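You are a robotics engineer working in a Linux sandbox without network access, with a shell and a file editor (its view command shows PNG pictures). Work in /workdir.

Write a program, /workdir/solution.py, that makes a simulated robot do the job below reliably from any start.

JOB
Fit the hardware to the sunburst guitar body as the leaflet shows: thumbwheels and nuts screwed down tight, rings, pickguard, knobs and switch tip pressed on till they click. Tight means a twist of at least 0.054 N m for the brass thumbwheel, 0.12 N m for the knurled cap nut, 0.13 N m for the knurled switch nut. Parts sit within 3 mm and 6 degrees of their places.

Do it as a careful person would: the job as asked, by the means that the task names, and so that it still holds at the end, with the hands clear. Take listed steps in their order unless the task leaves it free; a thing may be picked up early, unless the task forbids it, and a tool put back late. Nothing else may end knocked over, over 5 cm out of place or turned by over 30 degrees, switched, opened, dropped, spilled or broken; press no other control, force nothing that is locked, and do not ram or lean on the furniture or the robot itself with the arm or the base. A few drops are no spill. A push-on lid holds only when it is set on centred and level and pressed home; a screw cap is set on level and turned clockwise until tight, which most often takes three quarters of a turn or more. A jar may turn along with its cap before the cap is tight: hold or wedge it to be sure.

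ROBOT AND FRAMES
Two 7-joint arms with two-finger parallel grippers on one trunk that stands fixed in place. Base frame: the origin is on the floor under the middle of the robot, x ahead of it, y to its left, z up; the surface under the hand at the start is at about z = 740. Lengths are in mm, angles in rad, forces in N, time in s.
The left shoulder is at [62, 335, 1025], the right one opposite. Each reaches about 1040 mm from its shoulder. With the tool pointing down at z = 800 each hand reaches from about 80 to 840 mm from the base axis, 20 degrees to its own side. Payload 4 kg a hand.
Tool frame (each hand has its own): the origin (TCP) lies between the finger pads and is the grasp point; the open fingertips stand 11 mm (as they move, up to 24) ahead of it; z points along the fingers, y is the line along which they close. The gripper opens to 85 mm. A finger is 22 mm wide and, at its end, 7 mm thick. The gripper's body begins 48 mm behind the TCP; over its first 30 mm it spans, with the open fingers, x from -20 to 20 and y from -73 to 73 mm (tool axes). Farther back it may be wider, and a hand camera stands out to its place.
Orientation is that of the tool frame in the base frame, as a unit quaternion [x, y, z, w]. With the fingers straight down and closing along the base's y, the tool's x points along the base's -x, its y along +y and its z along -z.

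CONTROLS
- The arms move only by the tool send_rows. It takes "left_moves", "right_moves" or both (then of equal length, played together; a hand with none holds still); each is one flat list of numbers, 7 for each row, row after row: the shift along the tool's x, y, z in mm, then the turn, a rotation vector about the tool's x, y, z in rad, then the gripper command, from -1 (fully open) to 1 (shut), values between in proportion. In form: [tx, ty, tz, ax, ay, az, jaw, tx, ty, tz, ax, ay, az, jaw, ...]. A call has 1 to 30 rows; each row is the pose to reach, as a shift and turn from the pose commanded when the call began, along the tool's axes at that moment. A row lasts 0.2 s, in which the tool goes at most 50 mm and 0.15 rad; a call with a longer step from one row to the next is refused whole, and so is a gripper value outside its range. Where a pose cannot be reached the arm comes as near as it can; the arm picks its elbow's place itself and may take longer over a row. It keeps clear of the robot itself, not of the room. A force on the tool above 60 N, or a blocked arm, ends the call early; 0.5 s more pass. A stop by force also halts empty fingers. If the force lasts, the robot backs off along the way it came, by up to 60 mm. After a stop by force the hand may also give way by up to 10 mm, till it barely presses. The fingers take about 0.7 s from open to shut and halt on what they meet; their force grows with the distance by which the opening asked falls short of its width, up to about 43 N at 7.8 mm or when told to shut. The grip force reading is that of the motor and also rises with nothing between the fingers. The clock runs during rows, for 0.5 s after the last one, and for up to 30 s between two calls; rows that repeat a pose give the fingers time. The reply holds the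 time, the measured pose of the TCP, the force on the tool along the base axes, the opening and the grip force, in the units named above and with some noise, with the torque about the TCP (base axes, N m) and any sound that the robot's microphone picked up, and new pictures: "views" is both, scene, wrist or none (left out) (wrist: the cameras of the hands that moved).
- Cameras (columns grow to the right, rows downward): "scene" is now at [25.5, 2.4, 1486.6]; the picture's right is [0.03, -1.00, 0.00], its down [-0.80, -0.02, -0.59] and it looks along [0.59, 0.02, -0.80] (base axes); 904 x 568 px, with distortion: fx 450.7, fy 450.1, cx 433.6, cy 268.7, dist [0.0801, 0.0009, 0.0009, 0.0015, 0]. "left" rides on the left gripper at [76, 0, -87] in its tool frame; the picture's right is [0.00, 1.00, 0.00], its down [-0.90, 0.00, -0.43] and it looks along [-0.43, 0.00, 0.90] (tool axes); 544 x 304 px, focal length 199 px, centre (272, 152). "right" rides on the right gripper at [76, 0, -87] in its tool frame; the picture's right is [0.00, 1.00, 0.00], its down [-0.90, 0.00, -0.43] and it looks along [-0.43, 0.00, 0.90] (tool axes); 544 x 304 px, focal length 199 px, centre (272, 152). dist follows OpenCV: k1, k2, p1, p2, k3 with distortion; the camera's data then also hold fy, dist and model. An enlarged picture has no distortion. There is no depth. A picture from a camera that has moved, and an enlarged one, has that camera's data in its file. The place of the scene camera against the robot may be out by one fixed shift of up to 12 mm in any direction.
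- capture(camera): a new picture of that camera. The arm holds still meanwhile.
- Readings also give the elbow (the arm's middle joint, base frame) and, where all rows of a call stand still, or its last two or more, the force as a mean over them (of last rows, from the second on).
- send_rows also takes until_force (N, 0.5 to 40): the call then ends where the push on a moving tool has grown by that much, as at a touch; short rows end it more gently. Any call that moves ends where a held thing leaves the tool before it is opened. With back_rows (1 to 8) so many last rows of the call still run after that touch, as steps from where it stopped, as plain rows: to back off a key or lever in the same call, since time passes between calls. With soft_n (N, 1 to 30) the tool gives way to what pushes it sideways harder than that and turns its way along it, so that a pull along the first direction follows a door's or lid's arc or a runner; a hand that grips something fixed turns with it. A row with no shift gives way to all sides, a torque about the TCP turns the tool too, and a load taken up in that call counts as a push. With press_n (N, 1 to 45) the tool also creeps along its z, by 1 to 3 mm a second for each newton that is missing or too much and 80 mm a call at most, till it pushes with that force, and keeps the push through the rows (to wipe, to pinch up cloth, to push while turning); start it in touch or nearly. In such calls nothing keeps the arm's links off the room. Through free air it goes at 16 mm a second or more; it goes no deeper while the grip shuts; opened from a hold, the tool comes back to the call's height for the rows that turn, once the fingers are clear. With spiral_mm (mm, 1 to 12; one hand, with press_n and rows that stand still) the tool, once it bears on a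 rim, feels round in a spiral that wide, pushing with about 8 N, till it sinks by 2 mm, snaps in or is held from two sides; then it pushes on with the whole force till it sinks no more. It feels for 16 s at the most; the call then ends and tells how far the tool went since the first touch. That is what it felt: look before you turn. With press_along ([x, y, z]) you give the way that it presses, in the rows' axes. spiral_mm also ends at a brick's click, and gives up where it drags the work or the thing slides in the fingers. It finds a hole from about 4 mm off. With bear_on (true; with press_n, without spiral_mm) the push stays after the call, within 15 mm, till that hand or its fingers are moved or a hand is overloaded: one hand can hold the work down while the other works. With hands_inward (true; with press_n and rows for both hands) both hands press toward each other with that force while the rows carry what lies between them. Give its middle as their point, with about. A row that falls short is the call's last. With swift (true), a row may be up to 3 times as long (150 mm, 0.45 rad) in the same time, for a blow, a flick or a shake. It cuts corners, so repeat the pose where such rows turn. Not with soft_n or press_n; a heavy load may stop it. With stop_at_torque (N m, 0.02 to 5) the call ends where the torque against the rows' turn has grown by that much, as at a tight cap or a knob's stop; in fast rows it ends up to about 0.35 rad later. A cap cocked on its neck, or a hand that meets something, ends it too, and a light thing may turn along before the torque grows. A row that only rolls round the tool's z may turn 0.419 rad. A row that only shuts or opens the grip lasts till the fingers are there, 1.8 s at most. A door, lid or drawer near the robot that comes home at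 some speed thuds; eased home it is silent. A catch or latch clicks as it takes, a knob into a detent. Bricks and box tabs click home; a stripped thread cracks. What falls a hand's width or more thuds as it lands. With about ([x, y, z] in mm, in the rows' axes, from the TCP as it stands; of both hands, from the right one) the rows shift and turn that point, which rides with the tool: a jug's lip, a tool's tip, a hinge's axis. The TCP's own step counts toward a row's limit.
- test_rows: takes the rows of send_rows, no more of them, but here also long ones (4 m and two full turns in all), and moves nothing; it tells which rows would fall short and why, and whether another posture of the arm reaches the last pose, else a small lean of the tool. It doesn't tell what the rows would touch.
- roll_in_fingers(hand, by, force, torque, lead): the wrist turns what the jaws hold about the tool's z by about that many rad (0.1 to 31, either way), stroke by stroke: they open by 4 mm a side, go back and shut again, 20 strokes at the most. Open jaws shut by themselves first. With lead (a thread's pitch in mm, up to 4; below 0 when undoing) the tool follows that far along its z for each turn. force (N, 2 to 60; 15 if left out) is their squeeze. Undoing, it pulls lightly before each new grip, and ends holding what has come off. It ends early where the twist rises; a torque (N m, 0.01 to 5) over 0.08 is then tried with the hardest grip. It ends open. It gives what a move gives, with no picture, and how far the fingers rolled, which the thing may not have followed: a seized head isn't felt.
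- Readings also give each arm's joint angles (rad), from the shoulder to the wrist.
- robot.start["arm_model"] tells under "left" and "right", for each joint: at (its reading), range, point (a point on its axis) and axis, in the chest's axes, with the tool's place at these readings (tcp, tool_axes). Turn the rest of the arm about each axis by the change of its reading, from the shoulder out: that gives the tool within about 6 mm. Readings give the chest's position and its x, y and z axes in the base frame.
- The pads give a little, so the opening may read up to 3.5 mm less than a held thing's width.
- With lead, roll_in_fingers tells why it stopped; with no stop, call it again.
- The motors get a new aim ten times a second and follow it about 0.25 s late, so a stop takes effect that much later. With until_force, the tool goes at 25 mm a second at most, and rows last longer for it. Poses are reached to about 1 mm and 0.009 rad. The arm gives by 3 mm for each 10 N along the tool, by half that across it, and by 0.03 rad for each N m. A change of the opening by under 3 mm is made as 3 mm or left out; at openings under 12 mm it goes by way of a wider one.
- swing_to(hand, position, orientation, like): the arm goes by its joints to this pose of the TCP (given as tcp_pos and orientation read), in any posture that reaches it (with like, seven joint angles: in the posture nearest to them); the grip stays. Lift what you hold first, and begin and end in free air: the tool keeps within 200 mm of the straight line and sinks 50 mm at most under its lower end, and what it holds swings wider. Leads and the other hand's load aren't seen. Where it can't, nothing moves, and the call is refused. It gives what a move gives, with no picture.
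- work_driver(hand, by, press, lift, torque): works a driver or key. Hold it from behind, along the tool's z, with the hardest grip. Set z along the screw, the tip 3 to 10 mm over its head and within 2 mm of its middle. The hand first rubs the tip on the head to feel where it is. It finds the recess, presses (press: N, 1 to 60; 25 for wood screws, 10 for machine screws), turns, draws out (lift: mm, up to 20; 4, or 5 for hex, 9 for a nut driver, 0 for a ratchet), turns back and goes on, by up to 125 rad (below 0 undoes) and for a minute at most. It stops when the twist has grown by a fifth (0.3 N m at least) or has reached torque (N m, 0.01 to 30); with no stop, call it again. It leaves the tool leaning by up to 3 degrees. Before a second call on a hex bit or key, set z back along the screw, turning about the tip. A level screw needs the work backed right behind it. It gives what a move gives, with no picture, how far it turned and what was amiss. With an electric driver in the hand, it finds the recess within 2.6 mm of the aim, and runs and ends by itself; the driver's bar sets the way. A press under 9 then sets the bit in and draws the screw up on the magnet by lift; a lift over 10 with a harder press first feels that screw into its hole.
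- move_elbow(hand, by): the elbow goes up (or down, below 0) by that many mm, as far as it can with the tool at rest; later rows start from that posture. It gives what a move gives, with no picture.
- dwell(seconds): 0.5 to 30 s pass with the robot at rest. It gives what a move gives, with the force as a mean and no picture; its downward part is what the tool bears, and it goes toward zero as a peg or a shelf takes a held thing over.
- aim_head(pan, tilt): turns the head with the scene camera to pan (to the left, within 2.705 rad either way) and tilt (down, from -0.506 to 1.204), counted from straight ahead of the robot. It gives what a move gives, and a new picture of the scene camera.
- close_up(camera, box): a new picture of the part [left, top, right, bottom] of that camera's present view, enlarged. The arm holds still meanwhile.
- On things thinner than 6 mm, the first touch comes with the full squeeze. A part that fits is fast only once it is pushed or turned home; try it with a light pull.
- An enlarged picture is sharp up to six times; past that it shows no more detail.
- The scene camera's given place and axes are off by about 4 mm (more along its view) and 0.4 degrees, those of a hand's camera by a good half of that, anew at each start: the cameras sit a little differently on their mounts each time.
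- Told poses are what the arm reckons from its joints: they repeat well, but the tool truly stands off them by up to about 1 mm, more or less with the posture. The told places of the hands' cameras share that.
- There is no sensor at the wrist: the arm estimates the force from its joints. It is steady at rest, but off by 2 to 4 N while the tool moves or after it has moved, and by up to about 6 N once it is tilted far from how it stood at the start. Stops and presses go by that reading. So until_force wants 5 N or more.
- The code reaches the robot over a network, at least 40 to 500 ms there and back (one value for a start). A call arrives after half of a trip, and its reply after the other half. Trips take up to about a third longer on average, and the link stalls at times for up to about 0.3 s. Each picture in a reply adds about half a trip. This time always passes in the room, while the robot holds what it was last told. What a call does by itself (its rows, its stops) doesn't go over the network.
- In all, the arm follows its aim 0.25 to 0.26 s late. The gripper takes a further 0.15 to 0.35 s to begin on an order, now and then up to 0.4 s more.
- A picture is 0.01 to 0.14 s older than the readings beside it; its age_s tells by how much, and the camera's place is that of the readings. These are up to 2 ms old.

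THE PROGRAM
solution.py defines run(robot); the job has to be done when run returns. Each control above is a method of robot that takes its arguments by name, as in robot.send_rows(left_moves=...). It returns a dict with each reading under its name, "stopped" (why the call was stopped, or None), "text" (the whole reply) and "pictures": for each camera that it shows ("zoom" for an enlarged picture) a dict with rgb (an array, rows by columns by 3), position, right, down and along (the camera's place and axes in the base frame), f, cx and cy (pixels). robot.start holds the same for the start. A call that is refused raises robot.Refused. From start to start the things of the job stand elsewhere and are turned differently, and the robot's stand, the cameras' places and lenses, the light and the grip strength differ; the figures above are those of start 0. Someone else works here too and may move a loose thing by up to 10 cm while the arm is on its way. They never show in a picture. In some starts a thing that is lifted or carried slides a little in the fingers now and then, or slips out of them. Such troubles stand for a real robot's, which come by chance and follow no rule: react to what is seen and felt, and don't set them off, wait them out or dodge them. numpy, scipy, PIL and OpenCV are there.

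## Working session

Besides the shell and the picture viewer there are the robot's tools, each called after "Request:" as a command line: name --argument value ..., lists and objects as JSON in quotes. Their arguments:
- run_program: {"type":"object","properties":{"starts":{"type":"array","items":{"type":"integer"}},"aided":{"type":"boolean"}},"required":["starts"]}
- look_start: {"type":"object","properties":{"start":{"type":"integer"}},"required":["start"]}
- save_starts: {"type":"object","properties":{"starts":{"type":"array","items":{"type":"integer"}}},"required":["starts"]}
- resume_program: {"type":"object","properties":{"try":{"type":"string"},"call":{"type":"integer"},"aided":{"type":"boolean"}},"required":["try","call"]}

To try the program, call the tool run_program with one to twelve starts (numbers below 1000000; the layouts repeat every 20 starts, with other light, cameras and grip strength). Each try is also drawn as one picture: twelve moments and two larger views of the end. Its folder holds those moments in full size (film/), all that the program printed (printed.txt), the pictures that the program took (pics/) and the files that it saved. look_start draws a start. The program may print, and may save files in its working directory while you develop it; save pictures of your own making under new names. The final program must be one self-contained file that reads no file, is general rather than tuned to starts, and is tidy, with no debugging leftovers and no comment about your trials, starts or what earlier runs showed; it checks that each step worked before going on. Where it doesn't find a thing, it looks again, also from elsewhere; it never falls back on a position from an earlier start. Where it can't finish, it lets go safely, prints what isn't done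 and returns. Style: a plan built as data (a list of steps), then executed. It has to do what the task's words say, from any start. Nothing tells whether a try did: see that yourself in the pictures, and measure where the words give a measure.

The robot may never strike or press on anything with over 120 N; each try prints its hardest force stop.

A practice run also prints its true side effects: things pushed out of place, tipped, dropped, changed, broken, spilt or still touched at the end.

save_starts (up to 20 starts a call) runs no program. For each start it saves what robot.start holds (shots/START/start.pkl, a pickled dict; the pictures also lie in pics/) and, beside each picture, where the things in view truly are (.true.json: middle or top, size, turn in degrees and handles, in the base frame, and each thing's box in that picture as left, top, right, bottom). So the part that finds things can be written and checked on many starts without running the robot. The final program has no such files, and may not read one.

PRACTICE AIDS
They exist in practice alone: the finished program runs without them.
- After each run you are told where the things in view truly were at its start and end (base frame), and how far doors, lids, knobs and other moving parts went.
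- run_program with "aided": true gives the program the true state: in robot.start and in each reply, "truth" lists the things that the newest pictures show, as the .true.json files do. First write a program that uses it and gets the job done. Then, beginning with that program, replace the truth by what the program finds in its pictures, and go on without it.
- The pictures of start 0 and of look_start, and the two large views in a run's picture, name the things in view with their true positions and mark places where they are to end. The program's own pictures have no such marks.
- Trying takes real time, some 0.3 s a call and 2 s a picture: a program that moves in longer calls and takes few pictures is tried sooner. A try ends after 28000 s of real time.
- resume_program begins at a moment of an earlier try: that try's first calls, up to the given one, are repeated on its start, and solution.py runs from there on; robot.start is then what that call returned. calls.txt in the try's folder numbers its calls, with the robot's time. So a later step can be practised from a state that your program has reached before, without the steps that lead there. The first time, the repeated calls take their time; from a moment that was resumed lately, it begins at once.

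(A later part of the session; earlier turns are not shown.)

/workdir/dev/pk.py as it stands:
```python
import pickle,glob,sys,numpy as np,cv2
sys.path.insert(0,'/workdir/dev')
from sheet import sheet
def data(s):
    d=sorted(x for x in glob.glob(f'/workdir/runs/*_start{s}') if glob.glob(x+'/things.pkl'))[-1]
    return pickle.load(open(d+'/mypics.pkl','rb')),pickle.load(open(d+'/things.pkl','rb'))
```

```bash
cd /workdir/dev; cat src/90_job.py; cat tail.py build.sh mk_setup.py
```

```text
# ---------------------------------------------------------------- the work

Thread = namedtuple("Thread", "pitch grip")
THREADS = {WHEEL: Thread(0.8, -0.3), CAP: Thread(1.0, 3.5), NUT: Thread(1.0, 2.2)}  # grip: fingertips over its home
SHALLOW_SEATS = (CAP, NUT)
STRADDLES = {RING: 76, WASHER: 20}  # openings for pressing a part down round what stands in its hole
STROKE = 4.4
SPARE_TURNS = 1.0
TIGHT_TORQUE = 0.22
DROP = 3.0  # how far the fingertips may stand out under a part that is laid down
ATTEMPTS = 14


class Step(namedtuple("Step", "kind spot heading let_go home finish")):
    """Set a part on a spot of the body. It is let go at one height over the face and ends at another."""

    def seat(self, height):
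        return frame((*self.spot, FACE + height), (0, 0, self.heading))


class Job(Cell):
    def __init__(self, robot, plan):
        super().__init__(robot)
        self.todo = list(plan)
        self.taken_from = None
        self.failed_grips, self.seat_in_use = [], False

    def prepare(self):
        for arm in self.arms:
            self.persist(self.park, arm)
        self.persist(self.find_body)
        self.survey(self.earlier_views)
        for arm in self.arms:
            self.persist(self.calibrate, arm)

    def persist(self, action, *arguments):
        """Do something, and after a mishap try it twice more."""
        for _ in range(2):
            try:
                return action(*arguments)
            except Trouble as trouble:
                print(f"Trying again: {trouble}")
                self.recover()
        return action(*arguments)

    def survey(self, views=None, wanted=None, ruled_out=(), by_hand=False):
        """Note where those parts of the remaining steps seem to lie that are not accounted for."""
        missing = Counter(step.kind for step in self.todo) - Counter(part.kind for part in self.loose)
        if not missing:
            return
        views = views or (self.hand_views() if by_hand else self.scene_views())
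        sight = (views, views, self.body) if by_hand else (views, self.earlier_views, self.body_in_scene)
        if missing[wanted]:
            self.loose[:0] = spot_parts(*sight, [wanted], self.on_rests + self.loose + ruled_out)
            missing[wanted] -= 1
        kinds = sorted(missing.elements(), key=PLAINEST_FIRST.index)
        self.loose += spot_parts(*sight, kinds, self.on_rests + self.loose)

    def measure(self, part):
        """The exact pose of a part that seems to lie near a pose, and the pictures' support; None if it isn't there."""
        kind, arm = part.kind, self.handiest(part.pose)
        points = carry(part.pose, kind.shell)
        floors = {0, 2, 8, FACE - CAVITY_DEPTH, FACE} & set(FURNITURE[patch(kind.footprint(part.pose), 18)]) or {0}
        floors |= set(np.arange(FACE, FACE + 27, 4)) if FACE in floors else set()
        place, heading = kind.middle(self.body @ part.pose), np.arctan2(*(self.body @ part.pose)[:2, 1] * [-1, 1])

        def fit(sort, upset):
            rests = {8 + REST_RISE} if 8 in floors and sort in ON_RESTS else set()
            return locate(sort, views, place, heading, TABLE + np.array(sorted(floors | rests)), upset)

        views = self.look(arm, points, 24)
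        pose, support = fit(kind, 1)
        if support < 0.5 or tilt_of(pose) > 0.7:
            views += self.look(arm, points, 24, apart=75, roll=arm.roll_now - np.copysign(1.6, arm.roll_now))
            pose, support = fit(kind, 2)
        rivals = {other for other in PLAINEST_FIRST if other.colour == kind.colour and other.round == kind.round}
        if support < 0.36 or (support < 0.6 and any(fit(other, 0)[1] > support + 0.05 for other in rivals - {kind})):
            return None
        return inverse(self.body) @ pose, support

    def find(self, kind):
        """Find and measure a loose part of this kind, looking again and from elsewhere if need be."""
        ruled_out = []
        for attempt in range(8):
            self.survey(wanted=kind, ruled_out=ruled_out, by_hand=attempt >= 5)
            part = next(part for part in self.loose if part.kind is kind)
            found = self.measure(part)
            self.loose = [other for other in self.loose if other is not part and (found or attempt == 0)]
            if found:
                pose, support = found
                covered = patch(kind.footprint(pose), 3)
                self.loose = [other for other in self.loose if not read_chart(covered, other.pose[:3, 3])]
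                return Part(kind, pose), support
            ruled_out = [] if attempt == 4 else ruled_out + [part]
        raise Trouble(f"the {kind.name} was not found")

    def plan_move(self, part, seat):
        """A grip that takes the part to its seat, or first to a spot from which that is clearly easier."""
        reliefs = self.reliefs()

        def grip_for(source, goal, limit=np.inf):
            return best_grip(part.kind, source, goal, self.arms, self.body, reliefs, self.failed_grips, limit)

        direct = best = grip_for(part.pose, seat)
        limit = direct.cost - 0.6
        for stage in stages(part.kind, self.arms, self.body, reliefs[0]) if limit > 0.4 else ():
            onward = grip_for(stage, seat, limit)
            relay = onward.arm and grip_for(part.pose, moved(stage, DROP * UP), limit - onward.cost)
            if relay and relay.arm:
                best, limit = relay, relay.cost + onward.cost - 0.3
        if best is NO_GRIP:
            raise Trouble(f"no way to take hold of the {part.kind.name}")
        return best, best is direct

    def pick(self, part, support, grip):
        kind, arm = part.kind, grip.arm
        pose, tool = self.body @ part.pose, self.body @ grip.pick
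        self.take_over(arm)
        arm.jaws(grip.width + 2 * grip.play)
        self.travel(arm, arm.eased(lifted(tool, HOVER)))
        view = arm.picture(carry(pose, kind.shell), 12)
        now, still = search(kind.edges, [view], [pose], lattice(4, 0.6), 0.6, [0.7, 0.7, 0.3, 0.005, 0.005, kind.yaw / 5])
        if still < 0.6 * support:
            raise Trouble(f"the {kind.name} is no longer where it was")
        tool = moved(tool, (kind.middle(now) - kind.middle(pose)) * [1, 1, 0])
        arm.line(lifted(tool, 28), 8)
        if kind.height < 5 and clearance(grip.pick, gripper_points(grip.width), FURNITURE) < 1.5:
            arm.line(moved(tool, -4 * UP), 1.2, until_force=6)  # a thin part is taken with the fingertips on its floor
        else:
            arm.line(tool, 2.5, until_force=8)
        if (arm.pose - tool)[2, 3] > 2.5:
            raise Trouble(f"the fingers met something over the {kind.name}")
        arm.jaws(0)
        if not -4 < arm.reading("gripper_width") - grip.width < 2:
            raise Trouble(f"the fingers did not close on the {kind.name}")
        if not arm.pulls_free():
            raise Trouble(f"the {kind.name} is stuck")
        arm.load, self.taken_from = Load(kind, inverse(grip.grasp), grip.width), grip.pick @ inverse(grip.grasp)
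        if kind in ON_RESTS and abs(kind.levels(part.pose)[0] - 8 - REST_RISE) < 2.5:
            self.on_rests.append(part)
        arm.rise(35)

    def check_load(self, arm):
        """Measure how the part sits in the fingers."""
        kind, pose = arm.load.kind, arm.pose @ arm.load.pose
        view = arm.picture(carry(pose, kind.shell), 12)
        pose, support = refit_held(kind, view, arm.pose @ arm.load.pose)
        if support > 0.25:
            arm.load = arm.load._replace(pose=inverse(arm.pose) @ pose)

    def let_go(self, arm):
        width, arm.load = arm.load.width, None
        arm.jaws(width + 2 * PARTING)
        arm.rise(45)

    def lay_down(self, arm, goal):
        kind = arm.load.kind
        self.travel(arm, arm.eased(moved(self.body @ goal @ inverse(arm.load.pose), 40 * UP)))
        self.check_load(arm)
        tool = self.body @ goal @ inverse(arm.load.pose)
        arm.line(moved(tool, 14 * UP), 8)
        arm.line(moved(tool, -(DROP + 0.5) * UP), 1.5, until_force=6)
        self.loose.insert(0, Part(kind, goal))
        self.on_rests = [part for part in self.on_rests if gap(part.pose, goal)[0] > 5]
        self.let_go(arm)

    def fetch(self, step):
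        """Take a part for the step in a grip that reaches its seat. Returns the arm and the part's turn on the seat."""
        for _ in range(4):
            part, support = self.find(step.kind)
            grip = None
            try:
                grip, direct = self.plan_move(part, step.seat(step.let_go))
                self.pick(part, support, grip)
            except Trouble:
                self.loose.append(part)
                self.failed_grips += [grip] if grip else []
                raise
            if direct:
                return grip.arm, inverse(step.seat(step.let_go)) @ grip.goal
            self.lay_down(grip.arm, grip.goal)
        raise Trouble(f"the {step.kind.name} could not be brought to its seat")

    def landmarks(self, step):
        """The edges that show round a step's seat, in the seat's frame."""
        edges = np.vstack([BODY_EDGES, *(posed_edges(kind.edges, pose) for kind, pose in self.fitted)])
        cover = relief_of([(kind.footprint(pose), kind.levels(pose)[1], 0) for kind, pose in self.fitted])
        seat = step.seat(step.let_go)
        near = read_chart(patch(step.kind.footprint(seat), 3), edges)
        return posed_edges(edges[near & (edges[:, 2] > read_chart(cover, edges) - 0.3)], inverse(seat))

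    def insert(self, arm, step, turn):
        """Line the held part up with its seat by sight and lower it there. Tells whether it went on."""
        kind, marks = step.kind, self.landmarks(step)
        expected = self.body @ step.seat(step.let_go)
        tool = expected @ turn @ inverse(arm.load.pose)
        stops = [arm.eased(moved(tool @ frame((-15, side * (38 + kind.width / 2), -30)), 45 * UP)) for side in (-1, 1)]
        views = self.pictures_from(arm, stops, carry(expected, marks[:, :3]), 10)
        seat, support = search(marks, views, [expected], lattice(6, 0.4, (-1, 0, 1)), 0.4,
                               [1, 1, 0.5, 1e-4, 1e-4, kind.yaw / 8])
        if support < 0.3:
            raise Trouble(f"the seat of the {kind.name} is not to be seen")
        self.body = moved(self.body, (seat - expected)[:3, 3] * [1, 1, 0])
        self.check_load(arm)
        tool, entry = seat @ turn @ inverse(arm.load.pose), marks[:, 2].max()
        shallow = kind in SHALLOW_SEATS
        self.travel(arm, arm.eased(moved(tool, (entry + 22) * UP)))
        arm.creep_to(tool, entry + np.array([12, 7, 3]))
        self.seat_in_use = True
        arm.line(moved(tool, 0.35 * (arm.pose - tool)[:3, 3] * [1, 1, 0] - 4 * shallow * UP), 1.2, until_force=7)
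        if shallow or (arm.pose - tool)[2, 3] > 2.7:
            arm.send(np.zeros((8, 6)), press_n=9, spiral_mm=4, press_along=(-arm.pose[2, :3]).tolist())
        if (arm.pose - tool)[2, 3] < 3.5 or not arm.pulls_free():
            return True
        arm.rise(30)
        return False

    def place(self, step):
        arm, turn = self.fetch(step)
        self.link.sounds.clear()
        if not any(self.insert(arm, step, turn) for _ in range(3)):
            raise Trouble(f"the {step.kind.name} does not go onto its seat")
        self.let_go(arm)

    def inspect(self, step):
        """The pose of the part on the step's seat, or None if it isn't there or is askew."""
        kind, seat = step.kind, step.seat(step.home)
        edges = kind.edges[kind.edges[:, 2] >= -step.home]
        views = self.look(self.handiest(seat), carry(seat, edges[:, :3]), 12)
        shifts = lattice(4, 0.5, np.arange(-1, step.let_go - step.home + 3, 0.7))
        pose, support = search(edges, views, [self.body @ seat], shifts, 0.5, [1, 1, 1, 0.01, 0.01, kind.yaw / 3])
        pose = inverse(self.body) @ pose
        if support > (0.38 if kind.round else 0.5) and np.linalg.norm((pose - seat)[:2, 3]) < 4.5 and gap(pose, seat)[1] < 0.1:
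            return pose
        return None

    def screw(self, step, pose):
        """Turn the part down its whole thread, till the hardest grip slips on it. Tells whether it resists a twist."""
        kind, arm, thread = step.kind, self.busy_arm, THREADS[step.kind]
        spot = carry(self.body, (*pose[:2, 3], FACE + step.home + thread.grip))
        axis = arm.posed(spot + fingertips(kind.width) * UP, 0)[:3, 2]
        start, opening = arm.posed(spot - fingertips(kind.width) * axis, STROKE / 2, axis), kind.width + 8
        self.travel(arm, arm.eased(moved(start, 40 * UP)))
        arm.jaws(opening)
        arm.creep_to(start, (28, 20))
        if arm.line(start, 2.5, until_force=8) and gap(arm.pose, start)[0] > 2.5:
            raise Trouble(f"the fingers met something over the {kind.name}")

        def strokes(angles, opening, push=0.0):
            return [(0, 0, push, 0, 0, angle, opening) for angle in angles]

        turns = (min(pose[2, 3] - FACE + 2, step.let_go) - step.home) / thread.pitch + SPARE_TURNS
        for stroke in range(int(np.ceil(turns * 2 * np.pi / STROKE))):
            if gap(arm.pose, start)[0] > 1:
                arm.line(start, 2)
            push = 1.0 * (stroke == 0)
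            arm.send(strokes([0], 0) + strokes(np.linspace(0, STROKE, 14), 0, push)
                     + strokes(np.linspace(STROKE, 0, 12), opening, push) + strokes([0], opening))
        resists = False
        for _ in range(3):
            arm.jaws(0)
            held = arm.reading("gripper_width") > kind.width - 5
            resists = held and arm.send(strokes(np.linspace(0.07, 0.7, 10), 0), stop_at_torque=TIGHT_TORQUE)
            if resists or not held:
                break
        arm.jaws(opening)
        arm.rise(45)
        return resists

    def press(self, step, pose):
        """Push straight down on the part with the fingertips. Tells whether it has clicked."""
        kind, arm, opening = step.kind, self.busy_arm, STRADDLES.get(step.kind, 0)
        tip = frame(pose[:3, 3] + (kind.height + fingertips(opening)) * UP, (0, 0, step.heading))
        headings = np.arange(0, 6.2, 0.5 if kind.round else np.pi)
        tools = self.body @ tip @ np.array([spin(heading) for heading in headings]) @ POINT_DOWN
        tool = min(tools, key=lambda tool: abs(arm.roll(tool) - np.clip(arm.roll_now, -1.4, 1.4)))
        self.travel(arm, arm.eased(moved(tool, 30 * UP)))
        arm.jaws(opening)
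        tool = arm.eased(tool)
        for force in (30, 40):
            arm.creep_to(tool, (14, 8, 4))
            arm.line(moved(tool, -0.55 * force * UP), 0.8, until_force=force)
            clicked = step.finish is None or any(re.search("snap|click", sound) for sound in self.link.sounds)
            if clicked:
                break
        arm.rise(45)
        return clicked

    def recover(self):
        """Get the working hand clear, put back what it still holds, and park it."""
        for _ in range(3):
            arm = self.busy_arm
            try:
                if arm:
                    if not arm.load:
                        arm.jaws(min(round(arm.reading("gripper_width")) + 8, WIDE_OPEN))
                    arm.rise(np.clip(TABLE + 125 - arm.pose[2, 3], 0, 60))
                    if arm.load:
                        self.lay_down(arm, self.taken_from)
                    self.park(arm)
                return
            except Trouble as trouble:
                print(f"While getting clear: {trouble}")

    def carry_out(self, step):
        """Do one step, making good what goes wrong on the way."""
        self.failed_grips, self.seat_in_use, finished = [], False, False
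        self.earlier_views = self.persist(self.scene_views)
        for _ in range(ATTEMPTS):
            try:
                pose = self.inspect(step) if self.seat_in_use else None
                if pose is None:
                    if self.seat_in_use:
                        self.loose.insert(0, Part(step.kind, step.seat(step.let_go)))
                    self.seat_in_use, finished = False, step.finish is None
                    self.place(step)
                elif finished and pose[2, 3] < FACE + step.home + 1.8:
                    self.fitted.append(Part(step.kind, step.seat(step.home)))
                    return
                else:
                    finished = (step.finish or Job.press)(self, step, pose)
            except Trouble as trouble:
                print(f"{step.kind.name}: {trouble}")
                self.recover()
        raise Trouble(f"the {step.kind.name} could not be fitted")


CROSSWISE = np.pi / 2

PLAN = [
    *(Step(WHEEL, spot, 0, 8.0, 3.0, Job.screw) for spot in POSTS),
    Step(TAIL, (0, 151), CROSSWISE, 3.0, 2.0, None),
    Step(BRIDGE, (0, 101), CROSSWISE, 8.0, 7.0, None),
    *(Step(CAP, spot, 0, 20.1, 14.0, Job.screw) for spot in STUDS),
    *(Step(PICKUP, spot, CROSSWISE, -8.5, -11.0, None) for spot in CAVITIES),
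    *(Step(RING, spot, CROSSWISE, 2.5, 0.0, Job.press) for spot in CAVITIES),
    Step(GUARD, (-74, -49), 0, 8.3, 6.0, Job.press),
    *(Step(kind, spot, 0, 4.0, 2.3, Job.press) for kind, spot in zip((BLACK, GOLD, GOLD), POTS)),
    Step(WASHER, SWITCH, 0, 3.5, 0.2, None),
    Step(NUT, SWITCH, 0, 8.7, 1.7, Job.screw),
    Step(TIP, SWITCH, 0, 21.0, 19.0, Job.press),
]


def run(robot):
    job = Job(robot, PLAN)
    try:
        job.prepare()
        while job.todo:
            job.carry_out(job.todo[0])
            job.todo.pop(0)
    except Trouble as trouble:
        print(f"Stopped: {trouble}. Not fitted: {', '.join(step.kind.name for step in job.todo)}.")
    job.recover()


# ======================================================================== DEV ONLY
import os, pickle, sys, time, traceback
np.set_printoptions(precision=2, suppress=True, linewidth=220)
class D: watch = False; n = 0; log = None; job = None; fits = []; truth = {}; t0 = time.time()
def log(*a):
    D.log.write('[%d %.0fs] ' % (D.n, D.job.link.state['t'] if D.job else 0) + ' '.join(('%.2f' % x if isinstance(x, (float, np.floating)) else str(x)) for x in a) + '\n'); D.log.flush()
def brief(p): return '%s t%.0f' % (p[:3, 3].round(1), np.degrees(tilt_of(p)))
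_call = Link.call
def call(self, control, **a):
    D.n += 1; r = _call(self, control, **a)
    for p in (r.get('pictures') or {}).values(): p['n'] = D.n
    for t in r.get('truth') or []:
        if 'centre' in t: D.truth.setdefault(D.n, []).append(t)
    h = next((k[:-6] for k in a if k.endswith('_moves')), None)
    odd = [l[:150] for l in r['text'].split('\n') if l.startswith(('heard', 'stopped')) or 'reach' in l or 'spiral' in l or 'touch' in l]
    opts = {k: v for k, v in a.items() if not k.endswith('_moves')}
    if h and D.watch and len(a[h + '_moves']) == 28 * 7 and not opts:
        q = getattr(self.robot, 'capture')(camera=h); D.n += 1; tcp = np.array(r[h + '_tcp_pos'])
        T = [t for t in q.get('truth') or [] if 'centre' in t and t['size'][1] < 22 and np.hypot(*(tcp - t['centre'])[:2]) < 8]
        log('    stroke', tcp, [(t['centre'], t['yaw']) for t in T][:1])
    odd = [l.replace('stopped in row', 'stop').replace('(right hand)', '').replace('(left hand)', '').replace('tool went since the first touch', '').replace('out of reach, approached as far as the arm can', 'OOR')[:(130 if 'reach' in l else 60)] for l in odd]
    if h and (odd or set(opts) - {'until_force'} or opts.get('until_force') == 7 or opts.get('until_force', 0) > 20): log('   ', h[0], '%s%s' % ((list(opts)[0][:5], list(opts.values())[0]) if opts else ('', '')), np.array(r[h + '_tcp_pos']), 'F', r[h + '_ft_force'], 'w', r[h + '_gripper_width'], 'el', round(r[h + '_elbow'][2]), odd or '')
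    return r
Link.call = call
_vinit = View.__init__
def vinit(self, picture, *a, **k): _vinit(self, picture, *a, **k); self.n = picture.get('n', 0)
View.__init__ = vinit
def vsave(v): return dict(n=v.n, f=v.f, centre=v.centre, told=v.told, camera=v.camera)
def wrapfit(name, show):
    f = globals()[name]
    def g(*a, **k):
        t = time.time(); r = f(*a, **k)
        sv = lambda x: vsave(x) if isinstance(x, View) else x.name if isinstance(x, Kind) else [sv(y) for y in x] if isinstance(x, (list, tuple)) else x
        D.fits.append((name, D.n, sv(a), k, sv(r), sys._getframe(1).f_code.co_name)); pickle.dump((D.fits, D.truth), open('fits.pkl', 'wb'))
        s = show(a, r)
        if s: log('  ', name, s, '%.0fs' % (time.time() - t))
        return r
    globals()[name] = g
_search = search
def search(*a, **k):
    who = sys._getframe(1).f_code.co_name; r = _search(*a, **k)
    if who in ('pick', 'insert', 'inspect', 'find_body'):
        D.fits.append(('search', D.n, [a[0].astype('f4'), [vsave(v) for v in a[1]], a[2]], k, r, who))
        log('  ', who, 'shift', (r[0] - a[2][0])[:3, 3], 'turn', np.degrees(turn_of(inverse(a[2][0]) @ r[0])).round(1), 'sup', r[1])
    return r
wrapfit('locate', lambda a, r: '%s %s off %s sup %.2f' % (a[0].name, brief(r[0]), (a[0].middle(r[0]) - a[2]).round(0), r[1]))
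wrapfit('refit_held', lambda a, r: 'd %s turn %s sup %.2f' % ((inverse(a[2]) @ r[0])[:3, 3], np.degrees(turn_of(inverse(a[2]) @ r[0])).round(1), r[1]))
wrapfit('calibrate', lambda a, r: 'mount %s %s body %s %.1f sup %.2f' % (r[0][:3, 3], (1e3 * turn_of(r[0])).round(0), r[1][:3, 3], 1e3 * turn_of(r[1])[2], r[2]))
wrapfit('spot_parts', lambda a, r: ' '.join('%s%s' % (p.kind.name.replace('switch ', '')[:5], p.pose[:2, 3].round().astype(int)) for p in r))
_plan = Job.plan_move
def plan_move(self, part, seat):
    t = time.time(); g, d = _plan(self, part, seat); tl = lambda p: np.degrees(tilt_of(p @ POINT_DOWN))
    log('   plan', 'direct' if d else 'RELAY ' + brief(g.goal), g.arm.name, 'cost', g.cost, 'w %.0f/%.0f' % (g.width, g.play), 'tips', carry(g.grasp, (0, 0, fingertips(g.width))).round(1), 'pitch %.0f pick tilt %.0f' % (tl(g.grasp), tl(g.pick)), '%.0fs' % (time.time() - t)); return g, d
Job.plan_move = plan_move
_tinit = Trouble.__init__
def tinit(self, *a): _tinit(self, *a); log('!! TROUBLE', str(a[0])[:200])
Trouble.__init__ = tinit
_carry_out = Job.carry_out
def carry_out(self, step):
    log('STEP', step.kind.name, step.spot, 'real %.0f' % (time.time() - D.t0))
    pickle.dump(dict(n=D.n, body=self.body, bis=self.body_in_scene, mounts=[a.mount for a in self.arms], loose=[(k.name, p) for k, p in self.loose]), open('state%02d.pkl' % len(self.fitted), 'wb'))
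    _carry_out(self, step)
Job.carry_out = carry_out
_jinit = Job.__init__
def jinit(self, robot, plan): _jinit(self, robot, plan); D.job = self
Job.__init__ = jinit
_run = run
def run(robot):
    D.log = open('log.txt', 'w')
    try:
        DEV_SETUP(robot); _run(robot); log('END left', len(D.job.todo), 'real %.0f' % (time.time() - D.t0))
    except Exception:
        log(traceback.format_exc()); print(traceback.format_exc()[-400:])
    pickle.dump((D.fits, D.truth), open('fits.pkl', 'wb'))
#!/bin/bash
# build.sh [setup.py]: dev build with tail; without argument the final build
cd /workdir/dev
if [ -n "$1" ]; then cat src/*.py tail.py $1 > ../solution.py; else cat src/*.py > ../solution.py; fi
python3 -m py_compile ../solution.py && wc -l ../solution.py; rm -rf ../__pycache__
# usage: mk_setup.py "0:0,1,2 3:6,7" -> s_sub.py ; each start does only those plan steps (others stay known as loose)
import sys,pickle
tab={}
for item in sys.argv[1].split():
    s,steps=item.split(':')
    st=pickle.load(open(f'/workdir/shots/{s}/start.pkl','rb'))
    tab[tuple(round(v) for v in st['left_tcp_pos'])]=[int(x) for x in steps.split(',') if x]
open('/workdir/dev/s_sub.py','w').write('''def DEV_SETUP(robot):
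    tab = %r
    first = min(tab.items(), key=lambda kv: np.linalg.norm(np.subtract(kv[0], robot.start['left_tcp_pos'])))[1]
    PLAN[:] = [PLAN[i] for i in first] + [s for i, s in enumerate(PLAN) if i not in first]
    go = Job.carry_out
    def limited(self, step):
        if len(self.fitted) >= len(first): raise Trouble('dev limit')
        go(self, step)
    Job.carry_out = limited
''' % tab)
```

View /workdir/start0/pics/000_scene.png

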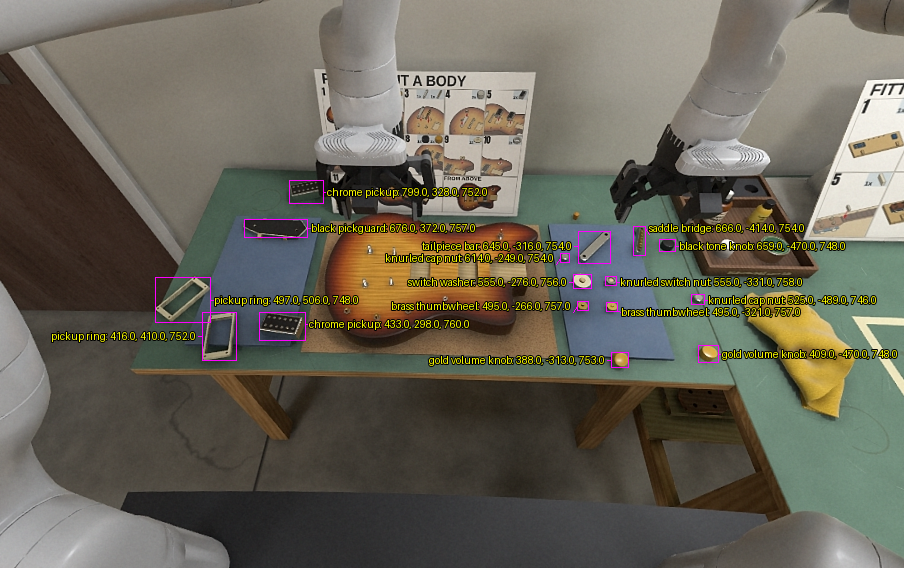

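```bash
cd /workdir/dev; ls; ls /workdir; ls /workdir/tries 2>/dev/null | tail -30; cat t_plan.py; cat runview.py; cat step.sh; cat s_none.py; cat r.sh
```

```text
arm0.py
build.sh
cal.py
ed.py
exp_head.py
fit0.py
last.sh
lib0.py
load.py
locset.pkl
measure_body.py
measure_parts.py
mk_locset.py
mk_setup.py
pk.py
r.sh
runview.py
s_exp.py
s_none.py
s_reach.py
s_sub.py
s_watch.py
sheet.py
src
step.sh
t_loc.py
t_parts.py
t_plan.py
t_reach.py
t_reach2.py
t_scene.py
t_start.py
t_tray.py
t_why.py
tail.py
truth.py
tune.py
wheelz.py
__pycache__
dev
pics
runs
shots
solution.py
start0
from load import *
from truth import things
import time
KN={'chrome pickup':PICKUP,'saddle bridge':BRIDGE,'tailpiece bar':TAIL,'switch washer':WASHER,'pickup ring':RING,'black pickguard':GUARD,'brass thumbwheel':WHEEL,'knurled cap nut':CAP,'gold volume knob':GOLD,'black tone knob':BLACK,'knurled switch nut':NUT,'amber switch tip':TIP}
class Fake:
    def __init__(s,n): s.start=pickle.load(open(f'/workdir/shots/{n}/start.pkl','rb'))
def layout(s):
    T=things(s); w=[t for t in T if t['name']=='switch washer'][0]; body=frame(np.array(w['centre'])-[7,-275,16]); parts=[]
    for t in T:
        k=KN.get(t['name'])
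        if not k: continue
        c=carry(inverse(body),t['centre']); tilt=t.get('tilt',0)
        p=frame((c[0],c[1],0),(0,0,np.radians(t['yaw']+(90 if k is GUARD else 0))))
        p[2,3]=max(0,c[2]-k.height/2); p[2,3]=min([0,2,8,15.3,p[2,3]+1.1],key=lambda f:abs(f-p[2,3]))
        parts.append((Part(k,p),tilt))
    return body,parts
def job_for(s):
    j=Job(Fake(s),PLAN); j.body,parts=layout(s); j.loose=[p for p,_ in parts]; return j,parts
tl=lambda p: np.degrees(tilt_of(p @ POINT_DOWN))
def trial(j,part,step):
    out=[]
    for _ in range(3):
        try: g,d=j.plan_move(part,step.seat(step.let_go))
        except Trouble: return out+['FAIL'],9
        out.append('%s c%.2f w%.0f p%.0f pitch%.0f tilt%.0f z%.1f'%(g.arm.name[0],g.cost,g.width,g.play,tl(g.grasp),tl(g.pick),carry(g.grasp,(0,0,fingertips(g.width)))[2]))
        if d: return out,g.cost+len(out)-1
        part=Part(part.kind,moved(g.goal,-DROP*UP))
    return out+['LOOP'],9
if __name__=='__main__':
  for s in map(int,sys.argv[1].split(',')):
    j,parts=job_for(s); t0=time.time()
    for step in PLAN:
        c=[(p,t) for p,t in parts if p.kind is step.kind and any(p is q for q in j.loose)]
        if c:
            part,tilt=c[0]; j.loose=[q for q in j.loose if q is not part]
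            out,cost=trial(j,part,step)
            if cost>0.75: print(s,step.kind.name,part.pose[:3,3].round(),'tilt',tilt,out)
        j.fitted.append(Part(step.kind,step.seat(step.home)))
    print(s,'done %.0fs'%(time.time()-t0),flush=True)
from load import *
import json
KIND={k.name:k for k in PLAINEST_FIRST}
class Run:
    def __init__(s,name):
        s.d=sorted(glob.glob(f'/workdir/runs/*{name}'))[-1]; s.fits,s.truth=pickle.load(open(s.d+'/fits.pkl','rb'))
    def rgb(s,n):
        N=[int(l.split()[0]) for l in open(s.d+'/calls.txt') if 'close_up' in l]; F=sorted(glob.glob(s.d+'/pics/*_zoom.png'),key=lambda f:int(f.split('/')[-1].split('_')[0])); N=N[len(N)-len(F):]
        f=F[N.index(n)]; return cv2.imread(f)[:,:,::-1].copy()
    def view(s,v):
        V=View.__new__(View); V.__dict__.update(v); V.rgb=s.rgb(v['n']); V.smooth=cv2.GaussianBlur(20*np.sqrt(V.rgb.astype(np.float32)+8),(0,0),0.8); return V
    def un(s,x):
        if isinstance(x,dict) and 'told' in x: return s.view(x)
        if isinstance(x,str): return KIND.get(x,x)
        if isinstance(x,list): return [s.un(y) for y in x]
        return x
    def get(s,name,n=None,who=None):
        return [(f[1],s.un(f[2]),f[3],s.un(f[4])) for f in s.fits if f[0]==name and (n is None or f[1]==n) and (who is None or f[5]==who)]
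    def state(s,i): return pickle.load(open(f'{s.d}/state{i:02d}.pkl','rb'))
def crop(view,ims,pts,m=60,size=420):
    c=view.project(pts); lo=c.min(0)-m; hi=c.max(0)+m; mid=(lo+hi)/2; h=max(hi-lo)/2
    out=[]
    for im in ims:
        k=im.shape[1]/view.rgb.shape[1]; z=size/(2*h*k); M=np.float32([[z,0,size/2-z*k*mid[0]],[0,z,size/2-z*k*mid[1]]]); out.append(cv2.warpAffine(im,M,(size,size),flags=cv2.INTER_AREA))
    return out
#!/bin/bash
# step.sh run pattern [n]: log lines of the step
awk -v p="$2" '/ STEP /{on=($0 ~ p)} on' /workdir/runs/$1/log.txt | head -${3:-14} | cut -c1-${4:-165}
def DEV_SETUP(robot): pass
#!/bin/bash
cd /workdir/dev; export OMP_NUM_THREADS=1; PYTHONPATH=/workdir/dev:$PYTHONPATH python3 "$@"
```

```bash
cd /workdir/dev; ls /workdir/runs | tail -30 | tr '\n' ' '; for r in $(ls /workdir/runs | grep 019 | head -12); do echo == $r; ./step.sh $r 'black knob' 12 170 | grep -E "until|plan|press" | head -3; done 2>/dev/null | head -40; cat ed.py load.py
```

```text
014_start3 014_start9 015_start12 016_start0 016_start10 016_start14 016_start16 016_start17 016_start4 016_start7 016_start9 017_start4 018_start15 018_start4 018_start9 019_start1 019_start11 019_start13 019_start15 019_start17 019_start18 019_start19 019_start2 019_start3 019_start5 019_start6 019_start8 020_start12 020_start3 021_start3 == 019_start1
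[551 1481s]    plan direct right cost 0.02 w 25/4 tips [ 0.  -0.   2.8] pitch 0 pick tilt 0 10s
[569 1522s]     r until7 [501.   27.7 815.7] F [0.5, 3.1, -1.8] w 23.00 el 1305 
[582 1548s]     r until30 [501.6  27.6 826.6] F [-6.8, -4.6, 24.0] w 0.00 el 1305 ['heard: snap']
== 019_start11
== 019_start13
[531 1321s]    plan direct right cost 0.01 w 25/4 tips [ 0.  -0.   2.8] pitch 0 pick tilt 0 4s
[548 1359s]     r until6 [ 344.7 -537.   767.3] F [2.0, -0.3, 0.1] w 24.60 el 1367 ['stop 12 : the force on the tool changed by as much as was as']
[556 1371s]    plan direct right cost 0.01 w 25/4 tips [ 0.  -0.   2.8] pitch 0 pick tilt 0 2s
== 019_start15
== 019_start17
[670 1734s]    plan direct right cost 0.10 w 25/4 tips [ 0.  -4.   2.8] pitch 0 pick tilt 0 3s
[688 1769s]     r until7 [544.1  25.5 815.4] F [-0.5, 0.0, 4.0] w 24.80 el 1256 
[701 1793s]     r until30 [548.2  26.  825.7] F [-4.6, -5.6, 25.3] w 0.00 el 1263 ['heard: snap']
== 019_start18
== 019_start19
[544 1368s]    plan direct right cost 0.01 w 25/4 tips [ 0.  -0.   2.8] pitch 0 pick tilt 0 5s
[562 1404s]     r until7 [450.1 175.8 815.6] F [0.9, -1.0, 0.0] w 24.50 el 1254 
[575 1428s]     r until30 [450.3 176.3 825.8] F [-4.2, -9.0, 22.7] w 0.00 el 1260 ['heard: snap']
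== 019_start2
== 019_start3
[645 1621s]    plan direct right cost 0.02 w 25/4 tips [ 0.  -0.   2.8] pitch 0 pick tilt 0 6s
[663 1658s]     r until7 [349.9 175.8 816.3] F [0.8, -0.3, -1.3] w 23.20 el 1286 
[676 1681s]     r until30 [349.7 177.3 825.8] F [-2.9, -6.1, 22.4] w 0.00 el 1291 ['heard: snap']
== 019_start5
[559 1622s]    plan direct right cost 1.29 w 25/4 tips [-0.  -4.2  6.7] pitch 25 pick tilt 25 53s
[580 1687s]     r until7 [444.1  27.8 817.3] F [-1.7, -1.4, 2.1] w 23.10 el 1325 
[593 1716s]     r until30 [450.   25.6 825.3] F [-3.9, -7.3, 26.6] w 0.00 el 1327 ['heard: snap']
== 019_start6
== 019_start8
import sys
def edit(f,*pairs):
    p='/workdir/dev/src/'+f; s=open(p).read()
    for a,b in zip(pairs[::2],pairs[1::2]):
        assert s.count(a)==1,(f,s.count(a),a[:70]); s=s.replace(a,b)
    open(p,'w').write(s)
def between(f,a,b,new):
    p='/workdir/dev/src/'+f; s=open(p).read(); assert s.count(a)==1,(f,s.count(a),a); i=s.index(a); j=s.index(b,i+1) if b else len(s)
    open(p,'w').write(s[:i]+new+s[j:])
import glob,sys,os
sys.path.insert(0,'/workdir/dev')
from pk import *
def _src(pats):
    for f in sorted(glob.glob('/workdir/dev/src/*.py')):
        exec(compile(open(f).read(),f,'exec'),globals())
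_src(None)
np.set_printoptions(precision=2,suppress=True,linewidth=200)
def mk(p,mount=np.eye(4)): return View(p,p.get('tool'),mount)
def over(view,edges,pose,scale=1.5,col=(0,255,0),im=None):
    if im is None: im=cv2.resize(view.rgb[:,:,::-1],None,fx=scale,fy=scale,interpolation=cv2.INTER_CUBIC)
    seen=inverse(view.camera)@pose; u,_=drawn(in_sight(edges,seen),seen,view)
    for p in u:
        if np.abs(p).max()<3000: cv2.circle(im,tuple(int(q) for q in np.round(((p+0.5)*scale-0.5)*16)),12,col,-1,cv2.LINE_AA,4)
    return im
def ortho(view,pose,z,xr,yr,res):
    X,Y=np.meshgrid(np.arange(xr[1],xr[0],-res),np.arange(yr[1],yr[0],-res),indexing='ij')
    return view.sample(view.rgb,view.project(carry(pose,np.dstack([X,Y,0*X+z]))))[:,:,::-1].copy()
def grid(im,xr,yr,res,step):
    for x in range(int(np.ceil(xr[0]/step))*step,int(xr[1]),step): r=int(round((xr[1]-x)/res)); cv2.line(im,(0,r),(im.shape[1],r),(0,0,255),1); cv2.putText(im,str(x),(2,r-2),0,.4,(0,255,255))
    for y in range(int(np.ceil(yr[0]/step))*step,int(yr[1]),step): c=int(round((yr[1]-y)/res)); cv2.line(im,(c,0),(c,im.shape[0]),(0,0,255),1); cv2.putText(im,str(y),(c+2,12),0,.4,(0,255,255))
    return im
_data=data
def data(s):
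    P,T=_data(s)
    for h in('left','right'):
        L=[p for p in P.values() if p['cam']==h]
        D=[p['position']-carry(p['tool'],CAMERA_AT) for p in L]; m=np.mean(D,0)
        for p,d in zip(L,D): p['tool']=moved(p['tool'],d-m)
    return P,T
```

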